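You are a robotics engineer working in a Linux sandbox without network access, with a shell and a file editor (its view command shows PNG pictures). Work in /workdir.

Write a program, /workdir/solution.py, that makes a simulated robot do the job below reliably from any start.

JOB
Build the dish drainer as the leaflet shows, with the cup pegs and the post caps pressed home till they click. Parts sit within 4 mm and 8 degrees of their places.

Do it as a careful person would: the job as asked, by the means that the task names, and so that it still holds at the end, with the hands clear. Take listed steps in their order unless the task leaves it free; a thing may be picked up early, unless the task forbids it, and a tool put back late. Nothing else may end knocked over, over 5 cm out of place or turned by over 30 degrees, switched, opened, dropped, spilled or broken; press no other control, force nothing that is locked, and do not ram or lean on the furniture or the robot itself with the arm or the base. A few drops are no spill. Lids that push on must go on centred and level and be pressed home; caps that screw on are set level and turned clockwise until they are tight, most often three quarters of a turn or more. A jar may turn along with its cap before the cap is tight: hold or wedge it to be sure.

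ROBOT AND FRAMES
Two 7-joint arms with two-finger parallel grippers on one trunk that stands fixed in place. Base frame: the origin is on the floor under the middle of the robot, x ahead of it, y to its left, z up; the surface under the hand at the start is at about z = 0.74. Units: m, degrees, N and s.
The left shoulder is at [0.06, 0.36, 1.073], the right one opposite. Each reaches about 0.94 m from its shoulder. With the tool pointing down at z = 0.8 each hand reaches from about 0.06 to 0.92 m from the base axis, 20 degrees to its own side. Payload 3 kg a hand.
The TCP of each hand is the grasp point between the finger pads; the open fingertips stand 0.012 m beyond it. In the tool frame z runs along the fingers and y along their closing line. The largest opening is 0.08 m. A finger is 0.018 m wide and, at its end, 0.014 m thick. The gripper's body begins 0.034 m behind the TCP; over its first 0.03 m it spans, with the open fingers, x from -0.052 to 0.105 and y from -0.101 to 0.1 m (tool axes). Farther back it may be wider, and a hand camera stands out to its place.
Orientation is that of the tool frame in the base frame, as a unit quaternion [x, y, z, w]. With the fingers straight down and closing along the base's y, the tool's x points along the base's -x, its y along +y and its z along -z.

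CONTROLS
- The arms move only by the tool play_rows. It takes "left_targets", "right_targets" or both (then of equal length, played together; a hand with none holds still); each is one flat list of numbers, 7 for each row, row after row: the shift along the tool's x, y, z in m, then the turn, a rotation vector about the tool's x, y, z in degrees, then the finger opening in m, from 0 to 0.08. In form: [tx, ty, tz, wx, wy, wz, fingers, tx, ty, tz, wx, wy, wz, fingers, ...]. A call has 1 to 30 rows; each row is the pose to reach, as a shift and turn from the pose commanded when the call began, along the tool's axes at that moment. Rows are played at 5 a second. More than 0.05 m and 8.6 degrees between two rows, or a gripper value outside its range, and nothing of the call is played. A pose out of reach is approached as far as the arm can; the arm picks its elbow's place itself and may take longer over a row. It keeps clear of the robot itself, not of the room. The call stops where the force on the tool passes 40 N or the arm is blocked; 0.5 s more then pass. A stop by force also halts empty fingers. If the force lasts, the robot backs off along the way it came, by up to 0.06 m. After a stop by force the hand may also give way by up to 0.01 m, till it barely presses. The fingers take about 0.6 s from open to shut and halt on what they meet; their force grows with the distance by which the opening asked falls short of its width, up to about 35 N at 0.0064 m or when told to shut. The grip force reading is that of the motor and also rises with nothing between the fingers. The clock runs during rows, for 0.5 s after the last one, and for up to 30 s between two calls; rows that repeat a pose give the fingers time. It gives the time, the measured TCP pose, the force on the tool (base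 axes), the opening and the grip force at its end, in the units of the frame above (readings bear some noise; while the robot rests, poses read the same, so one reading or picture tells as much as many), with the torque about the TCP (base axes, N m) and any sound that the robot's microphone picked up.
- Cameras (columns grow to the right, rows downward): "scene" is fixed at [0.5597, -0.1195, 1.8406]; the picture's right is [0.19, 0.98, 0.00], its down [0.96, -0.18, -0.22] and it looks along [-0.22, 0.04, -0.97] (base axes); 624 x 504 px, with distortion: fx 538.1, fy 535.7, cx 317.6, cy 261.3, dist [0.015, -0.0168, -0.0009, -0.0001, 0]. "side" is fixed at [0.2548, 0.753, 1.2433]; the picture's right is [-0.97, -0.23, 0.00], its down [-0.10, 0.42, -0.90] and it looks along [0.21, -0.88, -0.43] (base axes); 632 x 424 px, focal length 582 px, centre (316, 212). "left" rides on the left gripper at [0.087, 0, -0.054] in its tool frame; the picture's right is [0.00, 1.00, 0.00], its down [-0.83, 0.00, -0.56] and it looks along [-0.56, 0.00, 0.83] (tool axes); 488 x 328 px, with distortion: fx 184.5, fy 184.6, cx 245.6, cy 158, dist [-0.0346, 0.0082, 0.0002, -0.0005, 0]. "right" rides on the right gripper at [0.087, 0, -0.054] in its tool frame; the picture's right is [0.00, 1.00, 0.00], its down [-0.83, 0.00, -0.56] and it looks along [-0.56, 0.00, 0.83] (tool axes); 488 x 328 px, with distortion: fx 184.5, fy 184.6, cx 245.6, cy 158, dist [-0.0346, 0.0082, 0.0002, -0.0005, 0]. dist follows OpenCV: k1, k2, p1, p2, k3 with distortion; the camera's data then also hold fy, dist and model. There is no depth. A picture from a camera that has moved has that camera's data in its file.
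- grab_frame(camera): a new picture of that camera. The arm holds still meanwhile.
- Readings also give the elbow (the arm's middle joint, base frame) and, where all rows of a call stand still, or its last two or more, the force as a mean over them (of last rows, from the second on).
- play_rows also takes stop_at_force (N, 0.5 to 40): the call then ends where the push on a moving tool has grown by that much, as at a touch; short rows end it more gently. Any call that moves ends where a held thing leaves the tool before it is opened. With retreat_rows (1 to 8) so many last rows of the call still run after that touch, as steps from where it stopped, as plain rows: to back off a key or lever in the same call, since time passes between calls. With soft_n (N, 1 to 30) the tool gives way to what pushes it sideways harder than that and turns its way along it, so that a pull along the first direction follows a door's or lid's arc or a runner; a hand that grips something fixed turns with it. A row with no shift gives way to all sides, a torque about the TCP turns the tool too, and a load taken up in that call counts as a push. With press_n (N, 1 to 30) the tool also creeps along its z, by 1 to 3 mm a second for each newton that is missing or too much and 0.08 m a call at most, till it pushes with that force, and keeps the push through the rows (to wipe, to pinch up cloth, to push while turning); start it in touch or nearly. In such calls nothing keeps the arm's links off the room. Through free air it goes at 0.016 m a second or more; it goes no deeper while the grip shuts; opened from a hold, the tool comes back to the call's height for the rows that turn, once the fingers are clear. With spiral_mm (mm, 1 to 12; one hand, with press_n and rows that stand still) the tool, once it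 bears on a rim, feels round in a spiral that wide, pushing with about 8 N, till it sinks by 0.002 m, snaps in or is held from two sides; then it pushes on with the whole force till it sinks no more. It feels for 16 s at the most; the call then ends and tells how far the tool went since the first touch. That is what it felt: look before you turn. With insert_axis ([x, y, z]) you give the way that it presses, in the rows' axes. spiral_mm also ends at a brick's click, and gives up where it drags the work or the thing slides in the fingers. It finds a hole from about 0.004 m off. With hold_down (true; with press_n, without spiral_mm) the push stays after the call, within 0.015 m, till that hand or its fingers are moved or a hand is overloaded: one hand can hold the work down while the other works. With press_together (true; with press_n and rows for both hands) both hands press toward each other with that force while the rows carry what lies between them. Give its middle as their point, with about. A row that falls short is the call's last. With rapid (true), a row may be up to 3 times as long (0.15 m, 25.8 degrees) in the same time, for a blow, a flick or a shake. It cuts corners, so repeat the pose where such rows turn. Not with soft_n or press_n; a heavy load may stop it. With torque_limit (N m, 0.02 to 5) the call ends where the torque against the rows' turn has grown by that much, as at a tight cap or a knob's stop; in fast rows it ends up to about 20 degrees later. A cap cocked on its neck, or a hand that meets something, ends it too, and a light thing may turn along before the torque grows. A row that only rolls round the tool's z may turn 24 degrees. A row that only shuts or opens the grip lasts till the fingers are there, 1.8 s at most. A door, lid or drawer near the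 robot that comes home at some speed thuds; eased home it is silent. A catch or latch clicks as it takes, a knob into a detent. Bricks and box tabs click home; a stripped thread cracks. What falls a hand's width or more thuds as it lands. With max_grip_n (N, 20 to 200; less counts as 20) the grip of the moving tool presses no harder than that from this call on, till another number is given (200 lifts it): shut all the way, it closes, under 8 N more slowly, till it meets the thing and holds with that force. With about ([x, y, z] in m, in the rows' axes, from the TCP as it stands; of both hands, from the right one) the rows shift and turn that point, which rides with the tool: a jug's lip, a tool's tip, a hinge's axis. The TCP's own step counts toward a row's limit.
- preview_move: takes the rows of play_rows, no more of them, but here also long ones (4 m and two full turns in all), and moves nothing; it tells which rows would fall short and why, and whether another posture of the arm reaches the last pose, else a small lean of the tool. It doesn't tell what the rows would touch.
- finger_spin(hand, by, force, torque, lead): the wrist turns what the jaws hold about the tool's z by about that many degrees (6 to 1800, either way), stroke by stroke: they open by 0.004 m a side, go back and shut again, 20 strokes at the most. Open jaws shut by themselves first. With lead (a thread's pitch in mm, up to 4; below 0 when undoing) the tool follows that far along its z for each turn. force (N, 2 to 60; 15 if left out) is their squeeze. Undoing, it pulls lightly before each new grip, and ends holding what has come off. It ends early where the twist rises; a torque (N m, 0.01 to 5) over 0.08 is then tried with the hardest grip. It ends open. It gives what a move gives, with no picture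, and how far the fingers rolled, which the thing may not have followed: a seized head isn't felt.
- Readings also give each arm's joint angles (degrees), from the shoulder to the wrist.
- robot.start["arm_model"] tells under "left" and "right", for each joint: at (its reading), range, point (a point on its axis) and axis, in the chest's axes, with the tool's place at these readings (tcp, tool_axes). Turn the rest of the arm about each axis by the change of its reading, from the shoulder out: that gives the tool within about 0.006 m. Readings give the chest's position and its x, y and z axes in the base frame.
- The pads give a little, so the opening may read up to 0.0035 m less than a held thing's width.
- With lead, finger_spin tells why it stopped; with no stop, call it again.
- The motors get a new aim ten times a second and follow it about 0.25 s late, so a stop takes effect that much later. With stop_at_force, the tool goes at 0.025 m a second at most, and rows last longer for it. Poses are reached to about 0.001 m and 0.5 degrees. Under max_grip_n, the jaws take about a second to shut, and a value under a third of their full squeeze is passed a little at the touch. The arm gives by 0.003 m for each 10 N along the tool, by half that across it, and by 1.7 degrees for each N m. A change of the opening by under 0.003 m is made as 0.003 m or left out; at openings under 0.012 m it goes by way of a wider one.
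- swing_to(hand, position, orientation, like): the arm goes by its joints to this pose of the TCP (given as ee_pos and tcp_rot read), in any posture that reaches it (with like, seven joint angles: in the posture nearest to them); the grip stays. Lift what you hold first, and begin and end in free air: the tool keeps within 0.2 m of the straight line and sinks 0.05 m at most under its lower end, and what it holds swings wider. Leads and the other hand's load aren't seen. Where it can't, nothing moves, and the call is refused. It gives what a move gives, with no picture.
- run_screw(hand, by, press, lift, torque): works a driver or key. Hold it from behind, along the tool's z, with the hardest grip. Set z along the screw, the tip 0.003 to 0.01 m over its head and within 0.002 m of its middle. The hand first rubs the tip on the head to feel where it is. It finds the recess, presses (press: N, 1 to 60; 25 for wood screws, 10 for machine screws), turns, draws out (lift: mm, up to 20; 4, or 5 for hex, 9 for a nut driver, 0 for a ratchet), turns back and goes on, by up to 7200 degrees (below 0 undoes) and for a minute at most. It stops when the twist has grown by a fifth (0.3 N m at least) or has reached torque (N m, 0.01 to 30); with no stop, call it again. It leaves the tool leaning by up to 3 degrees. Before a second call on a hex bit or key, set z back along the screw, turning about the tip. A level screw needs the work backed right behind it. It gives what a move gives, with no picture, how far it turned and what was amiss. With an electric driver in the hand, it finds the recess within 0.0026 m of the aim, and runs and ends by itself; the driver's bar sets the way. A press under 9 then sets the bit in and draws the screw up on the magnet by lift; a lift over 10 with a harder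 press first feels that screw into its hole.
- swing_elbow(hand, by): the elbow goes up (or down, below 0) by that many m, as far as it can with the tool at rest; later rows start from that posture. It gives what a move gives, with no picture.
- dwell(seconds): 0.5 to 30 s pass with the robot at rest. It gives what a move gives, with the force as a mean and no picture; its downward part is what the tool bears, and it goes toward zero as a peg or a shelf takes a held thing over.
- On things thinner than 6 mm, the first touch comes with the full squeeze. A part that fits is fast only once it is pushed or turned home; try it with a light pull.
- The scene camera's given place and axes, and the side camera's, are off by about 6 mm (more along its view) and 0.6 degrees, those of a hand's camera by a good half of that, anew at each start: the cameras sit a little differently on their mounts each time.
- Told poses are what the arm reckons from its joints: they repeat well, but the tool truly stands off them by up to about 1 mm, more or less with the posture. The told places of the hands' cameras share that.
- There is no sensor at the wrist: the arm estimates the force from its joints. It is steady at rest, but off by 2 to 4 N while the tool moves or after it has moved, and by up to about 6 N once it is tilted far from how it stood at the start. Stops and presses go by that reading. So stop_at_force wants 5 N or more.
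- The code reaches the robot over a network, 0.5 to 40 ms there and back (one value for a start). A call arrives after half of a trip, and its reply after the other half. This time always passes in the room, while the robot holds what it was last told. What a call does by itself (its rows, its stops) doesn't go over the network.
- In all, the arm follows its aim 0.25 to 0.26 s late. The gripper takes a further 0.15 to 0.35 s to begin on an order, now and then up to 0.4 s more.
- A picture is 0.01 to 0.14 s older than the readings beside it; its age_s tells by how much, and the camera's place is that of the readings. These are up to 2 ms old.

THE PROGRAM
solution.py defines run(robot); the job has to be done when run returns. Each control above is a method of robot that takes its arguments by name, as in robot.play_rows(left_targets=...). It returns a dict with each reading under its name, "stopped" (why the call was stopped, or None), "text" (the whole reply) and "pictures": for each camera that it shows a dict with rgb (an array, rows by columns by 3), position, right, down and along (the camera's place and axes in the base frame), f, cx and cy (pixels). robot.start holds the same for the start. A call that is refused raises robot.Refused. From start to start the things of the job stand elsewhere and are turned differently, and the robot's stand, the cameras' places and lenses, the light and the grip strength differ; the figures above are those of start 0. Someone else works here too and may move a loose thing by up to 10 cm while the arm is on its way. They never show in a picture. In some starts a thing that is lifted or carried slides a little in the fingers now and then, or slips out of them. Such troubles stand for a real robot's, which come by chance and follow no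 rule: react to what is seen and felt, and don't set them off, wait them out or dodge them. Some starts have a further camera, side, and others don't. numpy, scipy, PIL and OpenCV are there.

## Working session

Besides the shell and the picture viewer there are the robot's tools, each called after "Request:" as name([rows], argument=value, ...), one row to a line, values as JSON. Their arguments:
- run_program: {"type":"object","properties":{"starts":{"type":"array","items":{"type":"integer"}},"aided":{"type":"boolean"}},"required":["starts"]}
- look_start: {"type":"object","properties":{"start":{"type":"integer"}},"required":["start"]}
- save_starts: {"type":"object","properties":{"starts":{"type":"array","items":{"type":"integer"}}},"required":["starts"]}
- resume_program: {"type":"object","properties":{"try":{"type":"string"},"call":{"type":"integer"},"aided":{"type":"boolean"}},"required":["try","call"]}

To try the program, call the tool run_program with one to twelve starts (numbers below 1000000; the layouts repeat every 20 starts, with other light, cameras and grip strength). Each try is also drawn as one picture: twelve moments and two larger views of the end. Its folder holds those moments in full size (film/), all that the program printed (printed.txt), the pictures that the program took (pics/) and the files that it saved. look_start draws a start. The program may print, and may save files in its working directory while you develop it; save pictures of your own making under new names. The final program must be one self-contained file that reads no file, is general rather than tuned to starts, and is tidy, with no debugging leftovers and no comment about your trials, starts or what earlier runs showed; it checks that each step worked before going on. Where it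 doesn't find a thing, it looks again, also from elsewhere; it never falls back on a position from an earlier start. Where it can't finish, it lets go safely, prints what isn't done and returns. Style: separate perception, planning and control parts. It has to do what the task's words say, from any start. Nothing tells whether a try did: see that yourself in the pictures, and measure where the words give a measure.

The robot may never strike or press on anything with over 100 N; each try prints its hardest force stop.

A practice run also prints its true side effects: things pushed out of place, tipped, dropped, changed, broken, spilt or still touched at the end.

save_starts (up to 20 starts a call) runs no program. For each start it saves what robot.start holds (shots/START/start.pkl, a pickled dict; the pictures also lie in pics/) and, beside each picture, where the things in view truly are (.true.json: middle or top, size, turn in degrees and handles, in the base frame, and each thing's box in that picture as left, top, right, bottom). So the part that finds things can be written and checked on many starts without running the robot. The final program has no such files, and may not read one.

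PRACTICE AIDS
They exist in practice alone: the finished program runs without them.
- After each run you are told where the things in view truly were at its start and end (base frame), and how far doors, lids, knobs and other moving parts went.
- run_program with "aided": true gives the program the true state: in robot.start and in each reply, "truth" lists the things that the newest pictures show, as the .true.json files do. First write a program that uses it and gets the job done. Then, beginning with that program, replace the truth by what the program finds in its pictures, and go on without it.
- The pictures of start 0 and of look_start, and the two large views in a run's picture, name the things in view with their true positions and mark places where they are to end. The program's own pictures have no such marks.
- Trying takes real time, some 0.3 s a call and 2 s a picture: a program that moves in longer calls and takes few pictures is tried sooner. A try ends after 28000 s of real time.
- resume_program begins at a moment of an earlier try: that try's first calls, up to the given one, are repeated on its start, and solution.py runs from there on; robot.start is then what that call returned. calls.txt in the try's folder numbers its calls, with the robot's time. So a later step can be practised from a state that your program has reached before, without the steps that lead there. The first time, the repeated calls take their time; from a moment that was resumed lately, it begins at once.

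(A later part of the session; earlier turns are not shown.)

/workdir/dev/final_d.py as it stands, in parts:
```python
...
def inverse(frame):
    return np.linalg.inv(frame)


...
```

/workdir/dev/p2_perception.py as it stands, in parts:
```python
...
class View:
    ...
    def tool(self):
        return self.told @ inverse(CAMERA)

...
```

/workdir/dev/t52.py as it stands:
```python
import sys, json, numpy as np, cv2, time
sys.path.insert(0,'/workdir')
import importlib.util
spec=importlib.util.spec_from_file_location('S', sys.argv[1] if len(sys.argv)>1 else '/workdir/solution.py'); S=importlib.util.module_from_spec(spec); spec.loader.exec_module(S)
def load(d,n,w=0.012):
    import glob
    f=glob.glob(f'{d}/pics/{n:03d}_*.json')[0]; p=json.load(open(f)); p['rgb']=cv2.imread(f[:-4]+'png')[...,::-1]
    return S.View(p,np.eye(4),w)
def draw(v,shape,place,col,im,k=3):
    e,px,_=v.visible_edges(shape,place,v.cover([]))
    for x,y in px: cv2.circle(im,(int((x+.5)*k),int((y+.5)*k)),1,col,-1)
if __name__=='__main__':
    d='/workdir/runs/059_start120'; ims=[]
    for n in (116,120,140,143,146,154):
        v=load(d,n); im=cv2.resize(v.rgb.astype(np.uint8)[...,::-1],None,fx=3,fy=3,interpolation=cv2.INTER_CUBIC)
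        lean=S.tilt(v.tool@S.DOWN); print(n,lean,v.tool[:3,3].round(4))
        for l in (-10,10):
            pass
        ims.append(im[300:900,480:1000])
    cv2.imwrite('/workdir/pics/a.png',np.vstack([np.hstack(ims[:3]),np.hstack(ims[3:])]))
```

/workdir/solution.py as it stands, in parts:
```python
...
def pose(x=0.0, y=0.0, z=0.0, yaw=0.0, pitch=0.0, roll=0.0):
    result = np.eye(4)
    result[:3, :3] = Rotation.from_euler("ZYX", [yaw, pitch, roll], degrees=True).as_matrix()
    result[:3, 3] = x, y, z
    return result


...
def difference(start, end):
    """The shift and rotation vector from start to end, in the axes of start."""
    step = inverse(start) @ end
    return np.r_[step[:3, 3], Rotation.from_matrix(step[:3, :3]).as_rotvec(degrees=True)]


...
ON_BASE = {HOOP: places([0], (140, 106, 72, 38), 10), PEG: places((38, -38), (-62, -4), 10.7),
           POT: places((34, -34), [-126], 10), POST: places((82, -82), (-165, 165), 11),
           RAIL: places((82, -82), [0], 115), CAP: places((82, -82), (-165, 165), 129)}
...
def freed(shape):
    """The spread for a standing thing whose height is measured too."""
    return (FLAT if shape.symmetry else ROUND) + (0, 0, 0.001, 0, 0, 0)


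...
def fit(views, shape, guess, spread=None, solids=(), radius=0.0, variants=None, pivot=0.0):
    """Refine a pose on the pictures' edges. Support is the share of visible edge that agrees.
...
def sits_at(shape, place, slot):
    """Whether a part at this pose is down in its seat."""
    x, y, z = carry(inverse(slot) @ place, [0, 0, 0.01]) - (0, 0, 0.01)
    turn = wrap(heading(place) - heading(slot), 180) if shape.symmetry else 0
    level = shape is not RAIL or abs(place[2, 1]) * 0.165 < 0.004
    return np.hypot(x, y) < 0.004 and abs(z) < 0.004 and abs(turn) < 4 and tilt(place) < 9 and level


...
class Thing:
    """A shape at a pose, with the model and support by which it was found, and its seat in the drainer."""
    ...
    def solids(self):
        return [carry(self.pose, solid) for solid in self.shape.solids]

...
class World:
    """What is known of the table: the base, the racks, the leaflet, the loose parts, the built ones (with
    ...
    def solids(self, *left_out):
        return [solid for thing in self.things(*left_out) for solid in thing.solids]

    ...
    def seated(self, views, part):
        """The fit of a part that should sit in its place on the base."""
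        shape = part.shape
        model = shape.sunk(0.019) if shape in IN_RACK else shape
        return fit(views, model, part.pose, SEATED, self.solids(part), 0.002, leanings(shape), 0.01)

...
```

View /workdir/pics/a.png

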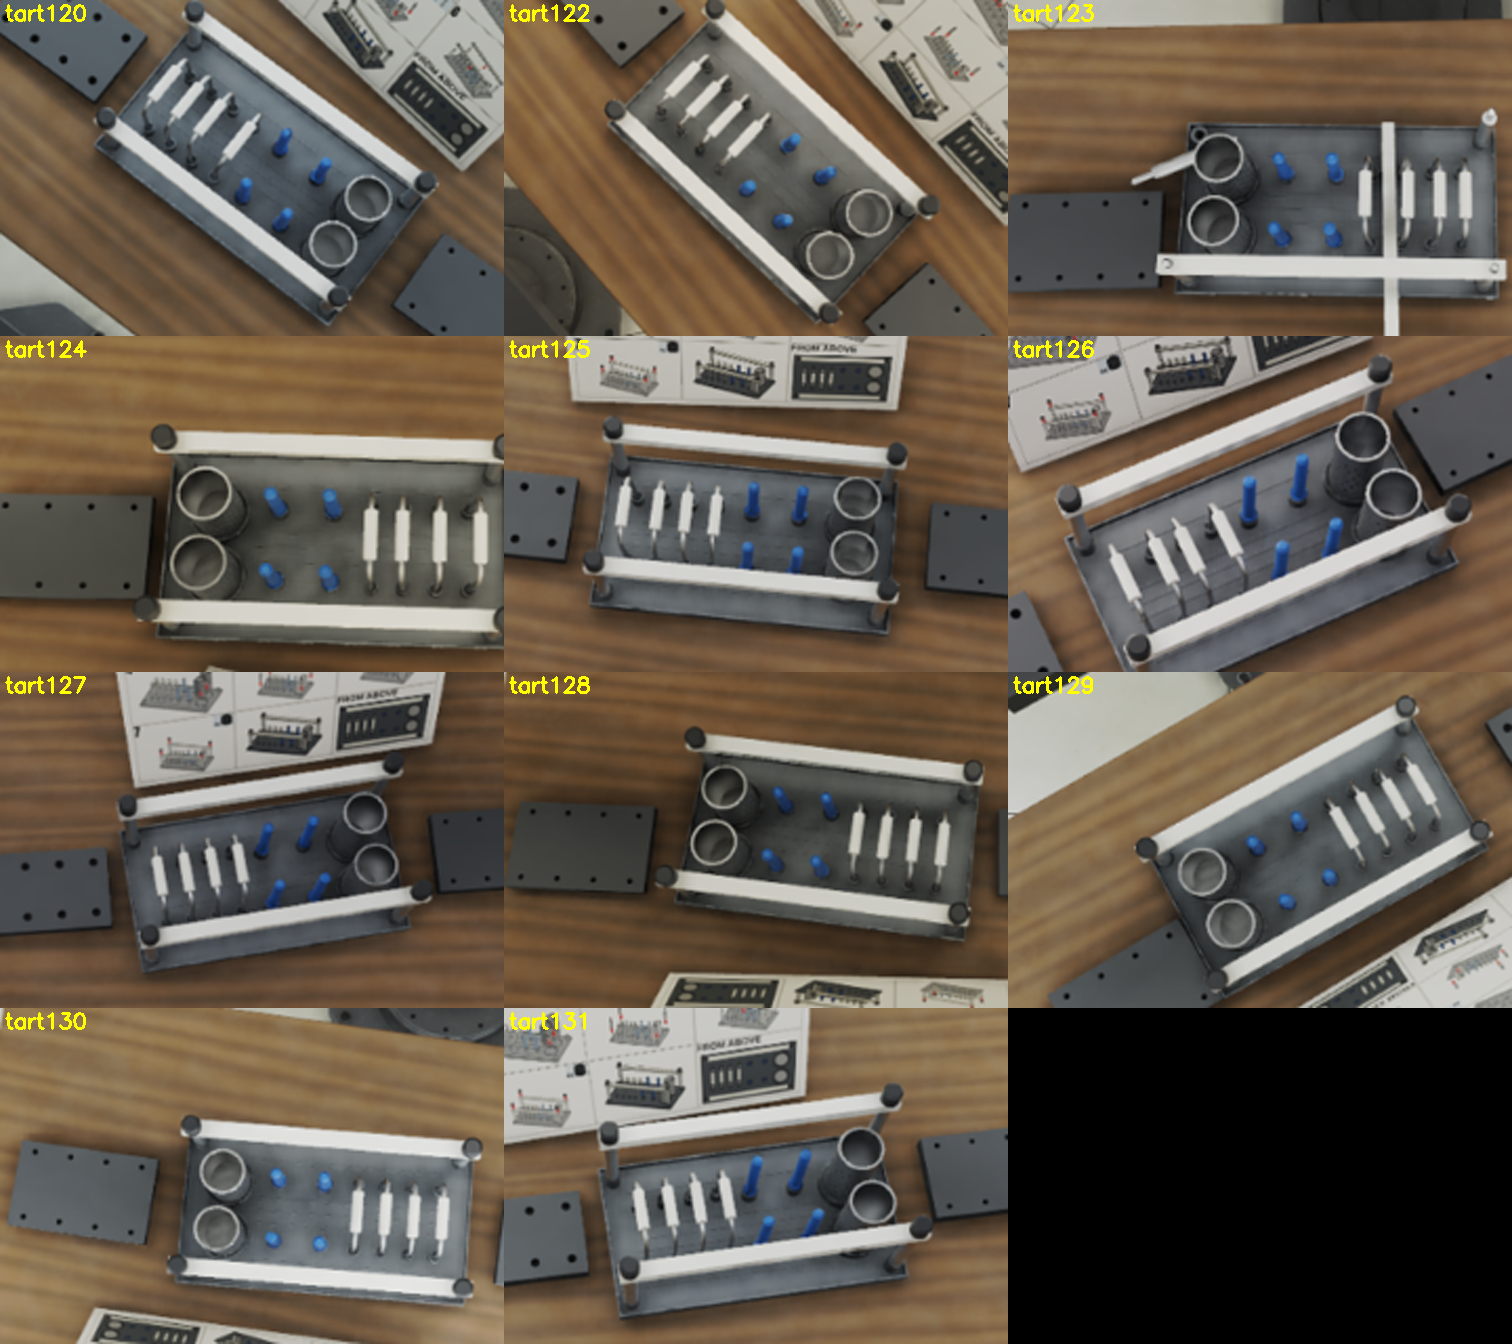

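View /workdir/runs/063_start123/film.png

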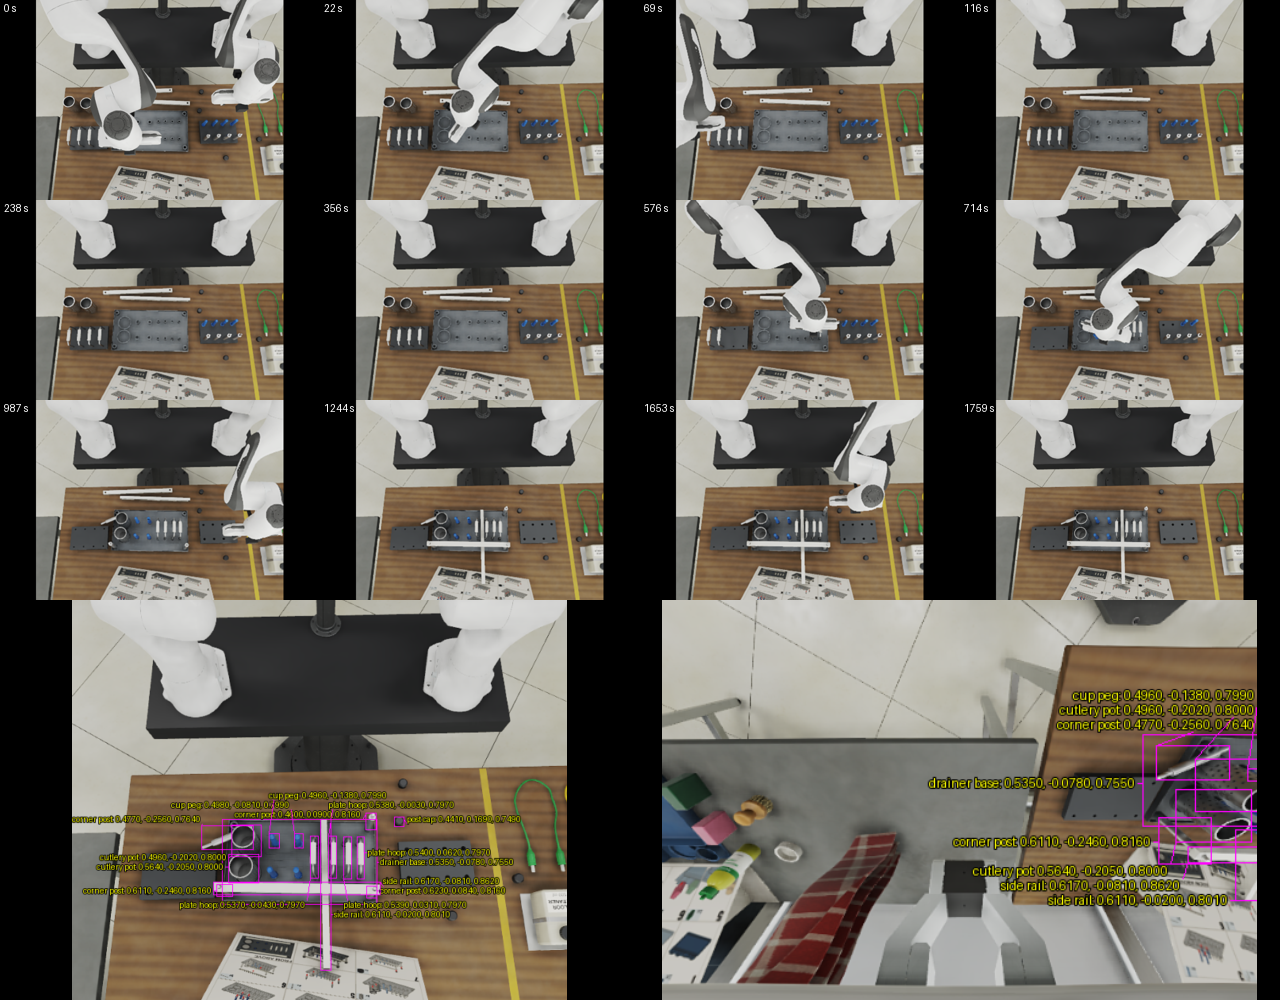

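```bash
cd /workdir && cat > dev/t62.py <<'EOF'
import sys; a=sys.argv[1:]; sys.argv=sys.argv[:1]
from t52 import *
import glob
d=glob.glob('/workdir/runs/'+a[0])[0]; lo,hi=int(a[1]),int(a[2]); ims=[]
for f in sorted(glob.glob(d+'/pics/*.png')):
    n=int(f.split('/')[-1][:3])
    if lo<=n<=hi and ('left' in f or 'right' in f):
        v=load(d,n); im=cv2.imread(f)[20:300,84:404].copy()
        cv2.putText(im,'%d %s %.3f %.3f %.3f'%(n,f.split('_')[-1][0],*v.tool[:3,3]),(3,14),0,.5,(0,255,255),1); ims.append(im)
ims=ims[:30]
while len(ims)%5: ims.append(ims[0]*0)
cv2.imwrite('/workdir/pics/'+(a[3] if len(a)>3 else 'a')+'.png',np.vstack([np.hstack(ims[i:i+5]) for i in range(0,len(ims),5)]))
EOF
cat > dev/t63.py <<'EOF'
import sys; a=sys.argv[1:]; sys.argv=sys.argv[:1]
from t52 import *
import glob
d=glob.glob('/workdir/runs/'+a[0])[0]; out=[]
for f in sorted(glob.glob(d+'/pics/*.json')):
    n=int(f.split('/')[-1][:3])
    if ('left' in f or 'right' in f) and int(a[1])<=n<=int(a[2]):
        p=json.load(open(f)); T=np.eye(4); T[:3,:3]=np.column_stack([p['right'],p['down'],p['along']]); T[:3,3]=p['position']
        out.append('%d%s(%.0f %.0f %.0f)'%(n,f.split('_')[-1][0],*(T@S.inverse(S.CAMERA))[:3,3]*1e3))
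print(' '.join(out))
EOF
cd dev && python3 t63.py 063_start123 330 620
```

```text
331l(495 -140 979) 333l(516 319 992) 335l(515 318 875) 339l(516 318 826) 342l(497 -82 892) 344l(497 -82 867) 349l(497 -82 890) 351l(497 -82 980) 355r(418 -372 989) 357r(417 -371 875) 361r(417 -371 823) 364r(565 -206 884) 366r(564 -205 865) 369r(564 -205 834) 372r(563 -206 890) 374r(563 -206 980) 376r(407 -451 989) 378r(408 -452 875) 383r(408 -451 824) 386r(496 -203 969) 388r(496 -203 864) 391r(496 -203 834) 394r(496 -203 891) 396r(495 -202 981) 398r(583 182 1022) 400r(586 180 910) 404r(585 180 848) 409r(610 -245 914) 411r(611 -247 892) 414r(611 -246 856) 417r(610 -247 924) 419r(611 -246 1015) 423l(581 227 1021) 425l(586 226 909) 429l(587 227 848) 432l(622 83 913) 434l(623 83 893) 438l(624 83 855) 441l(624 83 923) 443l(623 82 1014) 445l(586 274 1025) 447l(586 272 909) 451l(586 273 848) 455l(446 -240 913) 457l(446 -240 939) 461l(447 -241 888) 464l(446 -241 957) 466l(447 -240 1047) 468l(586 320 1022) 471l(586 317 909) 475l(586 318 846) 478l(459 89 912) 480l(459 89 890) 483l(461 89 852) 486l(460 89 921) 488l(461 89 1011) 490l(417 49 899) 492l(337 52 885) 495l(380 52 784) 511l(572 -139 956) 513l(572 -19 957) 515l(333 -251 951) 517l(330 -141 949) 520l(330 -142 789) 524l(330 -143 754) 527l(617 -81 935) 529l(617 -83 915) 532l(617 -83 869) 535l(617 -83 909) 537l(617 -82 999) 540r(568 -78 993) 542r(461 17 996) 544r(616 40 996) 546r(617 -199 997) 548r(461 -175 995) 551r(454 -220 995) 553r(345 -124 996) 555r(502 -100 995) 557r(501 -340 996) 559r(346 -317 995) 562l(453 78 995) 564l(345 177 996) 566l(502 200 996) 568l(502 -40 995) 570l(346 -16 996) 574r(453 -520 996) 576r(346 -425 995) 578r(502 -399 995) 580r(501 -641 996) 582r(346 -616 996) 585l(453 380 997) 587l(345 477 996) 589l(502 500 996) 591l(502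 260 996) 593l(345 284 995) 597r(577 -78 915) 599r(499 -8 916) 601r(614 9 917) 603r(614 -167 918) 605r(499 -149 916) 607r(633 -160 918) 609r(554 -90 916) 611r(669 -72 915) 613r(667 -248 915) 615r(554 -230 916) 619l(634 60 931)
```

```bash
cd /workdir/dev && python3 t62.py 063_start123 423 520
```

```text
(no output)
```

View /workdir/pics/a.png

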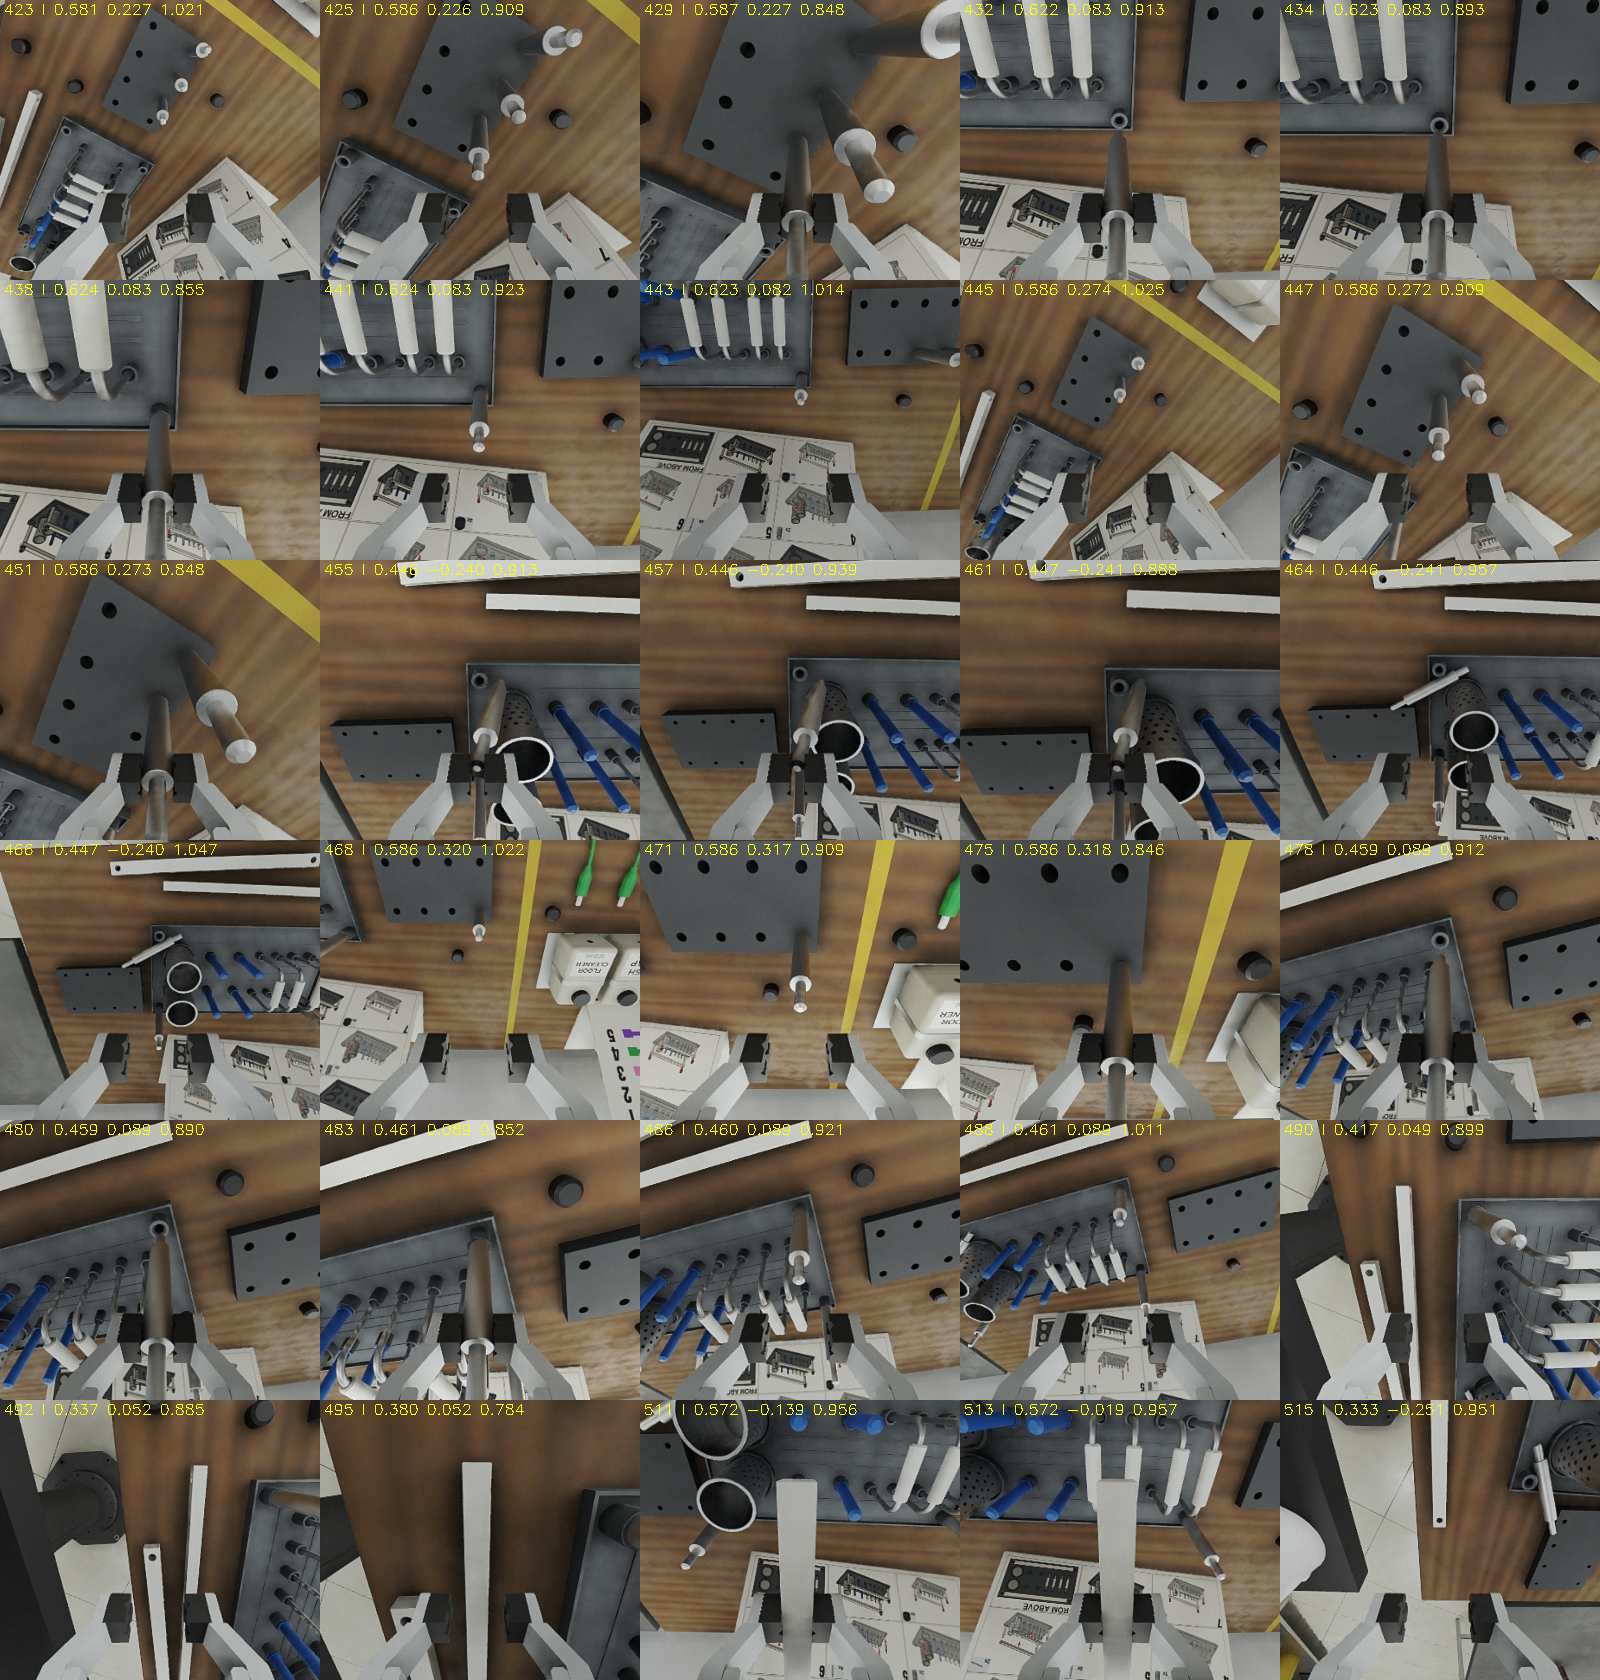

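```bash
cd /workdir && grep -n "note(" dev/p6_job.py | sed -n 1,60p | cut -c1-170 | grep -i "inspect\|seated\|sits"; grep -h -i "seated\|inspect" runs/03[6-9]*/log.txt runs/040*/log.txt | grep -i post | grep -v cap | head -3; cat > dev/t64.py <<'EOF'
import sys; sys.argv=sys.argv[:1]
from t52 import *
d='/workdir/runs/063_start123'
def world():
    w=S.World(S.pose(0.535,-0.078,0.7405,-2))
    for sh in (S.HOOP,S.PEG,S.POT):
        for i,p in enumerate(S.ON_BASE[sh]): w.built[sh,i]=p
    return w
for idx,pair,prev in ((0,(417,419),()),(1,(441,443),(0,)),(2,(464,466),(0,1)),(3,(486,488),(0,1))):
    w=world()
    for k in prev: w.built[S.POST,k]=S.ON_BASE[S.POST][k]
    vs=[load(d,n,0.04) for n in pair]
    f=S.fit(vs,S.BASE,w.base,S.freed(S.BASE),w.solids(),0.008); w.base=f.pose
    slot=w.slot(S.POST,idx); g=w.seated(vs,S.Thing(S.POST,slot))
    singles=[w.seated([v],S.Thing(S.POST,slot)).support for v in vs]
    print(idx,'base %.2f'%f.support,slot[:2,3].round(3),'support %.2f n%d'%(g.support,g.count),S.sits_at(S.POST,g.pose,slot),np.round(singles,2),S.difference(slot,g.pose).round(4))
EOF
cd dev; python3 t64.py; sed -n 862,870p ../solution.py | head -0; grep -n -A7 "^def sits_at" ../solution.py; sed -n 455,492p ../runs/063_start123/calls.txt | tr '\n' ';'
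```

```text
380:        note(' seated', round((arm.tool[2, 3] - home) * 1e3, 1), arm.clicks - clicks, (arm.tool[:2, 3] - seated[:2, 3]) * 1e3)  # DEBUG
0 base 0.78 [ 0.609 -0.245] support 0.86 n249 True [0.82 0.89] [-8.000e-04 -1.000e-04 -2.000e-04 -1.148e-01  3.088e-01  3.388e-01]
1 base 0.71 [0.617 0.081] support 0.88 n249 True [0.87 0.89] [-2.000e-04  2.000e-04  7.000e-04  7.210e-02  5.564e-01 -1.220e-02]
2 base 0.73 [ 0.44  -0.243] support 0.55 n248 True [0.56 0.51] [ 4.00e-04  1.20e-03 -1.00e-04 -5.77e-01  8.88e-02  1.00e-01]
3 base 0.69 [0.452 0.089] support 0.86 n247 True [0.9  0.85] [ 0.0006 -0.0003  0.0011 -0.2835  0.0545 -0.0525]
876:def sits_at(shape, place, slot):
877-    """Whether a part at this pose is down in its seat."""
878-    x, y, z = carry(inverse(slot) @ place, [0, 0, 0.01]) - (0, 0, 0.01)
879-    turn = wrap(heading(place) - heading(slot), 180) if shape.symmetry else 0
880-    level = shape is not RAIL or abs(place[2, 1]) * 0.165 < 0.004
881-    return np.hypot(x, y) < 0.004 and abs(z) < 0.004 and abs(turn) < 4 and tilt(place) < 9 and level
882-
883-
455 1022.0 s play_rows;456 1022.0 s grab_frame;457 1023.0 s play_rows;458 1025.1 s play_rows;459 1026.7 s play_rows;460 1029.6 s play_rows;461 1032.9 s play_rows;462 1038.2 s play_rows;463 1039.0 s swing_elbow;464 1040.0 s play_rows;465 1040.8 s swing_elbow;466 1049.5 s play_rows;467 1056.0 s play_rows;468 1062.6 s play_rows;469 1066.8 s swing_to;470 1082.3 s play_rows;471 1082.3 s grab_frame;472 1084.5 s play_rows;473 1084.5 s grab_frame;474 1088.5 s play_rows;475 1088.5 s grab_frame;476 1090.7 s play_rows;477 1090.7 s grab_frame;478 1098.0 s play_rows;479 1098.0 s grab_frame;480 1099.0 s play_rows;481 1101.3 s play_rows;482 1102.8 s play_rows;483 1102.8 s grab_frame;484 1104.1 s play_rows;485 1107.9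 s play_rows;486 1107.9 s grab_frame;487 1109.6 s play_rows;488 1109.6 s grab_frame;489 1110.6 s play_rows;490 1115.7 s play_rows;491 1115.7 s grab_frame;492 1117.7 s play_rows;
```

```bash
cd /workdir && grep -n -A22 "^def plan_move" solution.py; grep -n -A16 "^def offer" solution.py;  grep -n -A14 "^def free_places" solution.py; grep -n -A8 "^def takers_for" solution.py; grep -n -A9 "def take_over" solution.py; grep -n -A15 "def complete_survey" solution.py; cd dev; python3 t63.py 063_start123 0 260
```

```text
1362:def plan_move(world, parts, target, barred=(), sides=tuple(SIDES)):
1363-    """The best part, arm and grasp for bringing one of these parts to the target; None if none does."""
1364-    shape, best = parts[0].shape, None
1365-    beside = {part: world.tops(part) for part in parts}
1366-    nearest = min(apart(part.pose, target) for part in parts)
1367-    detours = {part: 5 * (apart(part.pose, target) - nearest) for part in parts}
1368-    there = world.tops(*world.hands, *(parts if len(parts) == 1 else ()))
1369-    clutter = world.clutter if target[2, 3] < TABLE + 0.005 else world.clutter[:0]
1370-    for lean in leans(shape):
1371-        grip, cost = grip_on(shape, lean), abs(lean) / 10
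1372-        for side in sides:
1373-            if best and best.cost <= cost:
1374-                return best
1375-            put = best_stand(side, shape, target, grip, there, clutter, barred)
1376-            for part in parts if put.cost < np.inf else ():
1377-                take = best_stand(side, shape, upright(part.pose), grip, beside[part], world.clutter, barred)
1378-                total = cost + put.cost + take.cost + detours[part]
1379-                if total < (best.cost if best else np.inf):
1380-                    best = Plan(total, side, part, grip, take, put)
1381-    return best
1382-
1383-
1384-def cost_to_take(world, part, place, choices=None):
1486:def offer(side, grip):
1487-    """The giving hand's pose that shows a part upright, in mid air, to the other hand."""
1488-    x, y, _ = grip[:3, 2]
1489-    tool = pose(yaw=-80 * SIDES[side] - np.degrees(np.arctan2(y, x))) @ grip
1490-    tool[:3, 3] = 0.36, -0.05 * SIDES[side], 0.95
1491-    return tool
1492-
1493-
1494-def leaves_room(shape, handle, grip):
1495-    """Whether the other hand can take the part from above out of this grip."""
1496-    camera_away = carry(inverse(grip), [0, 0, HANDLING[shape].height])[0] < 0
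1497-    return handle.spare and camera_away and abs(grip[2, 2]) < 0.3
1498-
1499-
1500-def way_to_lay(shape, held):
1501-    """The cost and the tool's pose for letting go of a part low over the table, upright if it can stand."""
1502-    ways, fingers = [], finger_boxes(0.03)
1394:def free_places(world, part, starts, radius, margin):
1395-    """Poses on the bare table where the part has room, shifted as little as may be from the starts."""
1396-    edge = table_grid(CELL, 0)[~world.bench]
1397-    ground = cKDTree(np.r_[world.tops(part), world.clutter, edge][:, :2])
1398-    outline = part.shape.points[:: 1 + len(part.shape.points) // 80]
1399-    steps = (0.005, 0.02) if part.shape is RAIL else (0.02, 0.02)
1400-    for x, y in sorted(lattice(*(spaced(-radius, radius, step) for step in steps)), key=np.linalg.norm):
1401-        for start in starts:
1402-            points = carry(start, outline) + (x, y, 0)
1403-            if world.on_table(points).all() and ground.query(points[:, :2])[0].min() > margin:
1404-                yield shifted(start, x, y)
1405-
1406-
1407-def plan_setting_aside(world, part, suits, radius):
1408-    """The nearest free place that suits, on the table or in the part's rack, and the move there."""
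1597:def takers_for(world, part, target, barred):
1598-    """The arms that could bring a part down on the target."""
1599-    tops = world.tops(part)
1600-    return [side for side in SIDES if target is not None and any(
1601-        best_stand(side, part.shape, target, grip_on(part.shape, lean), tops, tops[:0], barred).cost < np.inf
1602-        for lean in leans(part.shape))]
1603-
1604-
1605-def plan_rescue(world, part, choices, barred, movable):
2020:    def take_over(self, side):
2021-        """The arm of this side, with the other one out of its way."""
2022-        for arm in self.arms.values():
2023-            if arm.side != side or arm.twisted:
2024-                self.park(arm)
2025-        self.arms[side].raise_elbow()
2026-        return self.arms[side]
2027-
2028-    def view_from(self, arm, *place):
2029-        return self.view_at(arm, over_all(self.world, viewpoint(arm.side, *place)))
2099:    def complete_survey(self, views):
2100-        """Look again for what is missed: closely at whatever resembles it, and from further places."""
2101-        world = self.world
2102-        for support, places in ((0.72, ()), (0.68, ((-0.12, 0.18, 25), (0.1, 0.28, 15))),
2103-                                (0.62, ((-0.1, 0.5, 25), (0, 0.1, 10)))):
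2104-            if not world.missing():
2105-                return
2106-            for side in SIDES if places else ():
2107-                views += self.side_views(self.take_over(side), world.base, places)
2108-            for shape in world.missing():
2109-                for guess in world.candidates(views, shape)[:5] if shape.mark else ():
2110-                    if shape in world.missing() and not guess.overlaps(world.things()):
2111-                        world.admit(world.standing(self.look_closely(guess), guess, 0.012), support)
2112-            world.survey(views)
2113-
2114-    def look_round(self, point, height, spread):
0l(481 264 998) 0r(628 -128 1025) 9l(539 -49 1055) 12l(534 -81 915) 14l(556 -51 857) 16l(546 -112 916) 19l(529 -78 916) 22l(551 222 1065) 24l(677 391 1089) 28r(540 -109 1053) 31r(538 -79 917) 33r(561 -107 856) 35r(550 -48 915) 38r(534 -81 917) 41r(550 -378 1065) 43r(676 -548 1089) 46r(392 55 950) 48r(389 -54 950) 51r(390 -53 789) 55r(390 -54 755) 62r(412 -54 996) 65r(305 42 995) 67r(460 66 995) 69r(459 -173 996) 71r(305 -151 995) 75r(406 -53 936) 77r(298 42 936) 79r(454 67 936) 82r(454 -172 937) 84r(298 -150 936) 88l(453 79 996) 90l(345 176 995) 92l(502 200 995) 95l(502 -40 996) 97l(346 -16 995) 101r(407 -41 937) 103r(298 54 936) 105r(455 79 935) 107r(454 -162 937) 110r(299 -138 936) 113r(453 -220 995) 115r(346 -123 996) 117r(502 -101 995) 119r(502 -340 996) 121r(346 -316 995) 124r(403 -69 937) 126r(297 28 935) 128r(453 50 935) 130r(452 -188 936) 132r(297 -165 937) 136l(454 380 995) 138l(346 475 995) 140l(502 500 995) 142l(502 260 997) 144l(346 283 996) 148r(454 -519 997) 150r(346 -424 996) 152r(502 -399 996) 154r(502 -640 996) 156r(346 -616 995) 159r(421 -54 915) 161r(343 17 916) 163r(457 34 916) 165r(456 -142 916) 167r(343 -124 915) 170r(406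 -67 937) 172r(297 30 936) 174r(453 54 936) 176r(453 -186 938) 178r(297 -162 937) 181r(566 -301 987) 183r(567 -301 873) 187r(565 -301 829) 190r(538 61 893) 192r(541 62 872) 195r(540 63 835) 198r(539 63 885) 201r(539 63 975) 203r(565 -347 989) 205r(566 -347 873) 209r(566 -347 829) 212r(539 28 891) 214r(538 28 873) 218r(539 28 835) 221r(539 28 885) 223r(539 28 976) 225r(566 -393 987) 227r(566 -393 873) 231r(565 -393 830) 234r(536 -7 894) 236r(537 -6 873) 240r(538 -6 836) 243r(537 -7 886) 245r(537 -6 976) 247r(566 -439 989) 249r(565 -439 873) 253r(565 -439 830) 256r(536 -40 894) 258r(536 -40 873)
```

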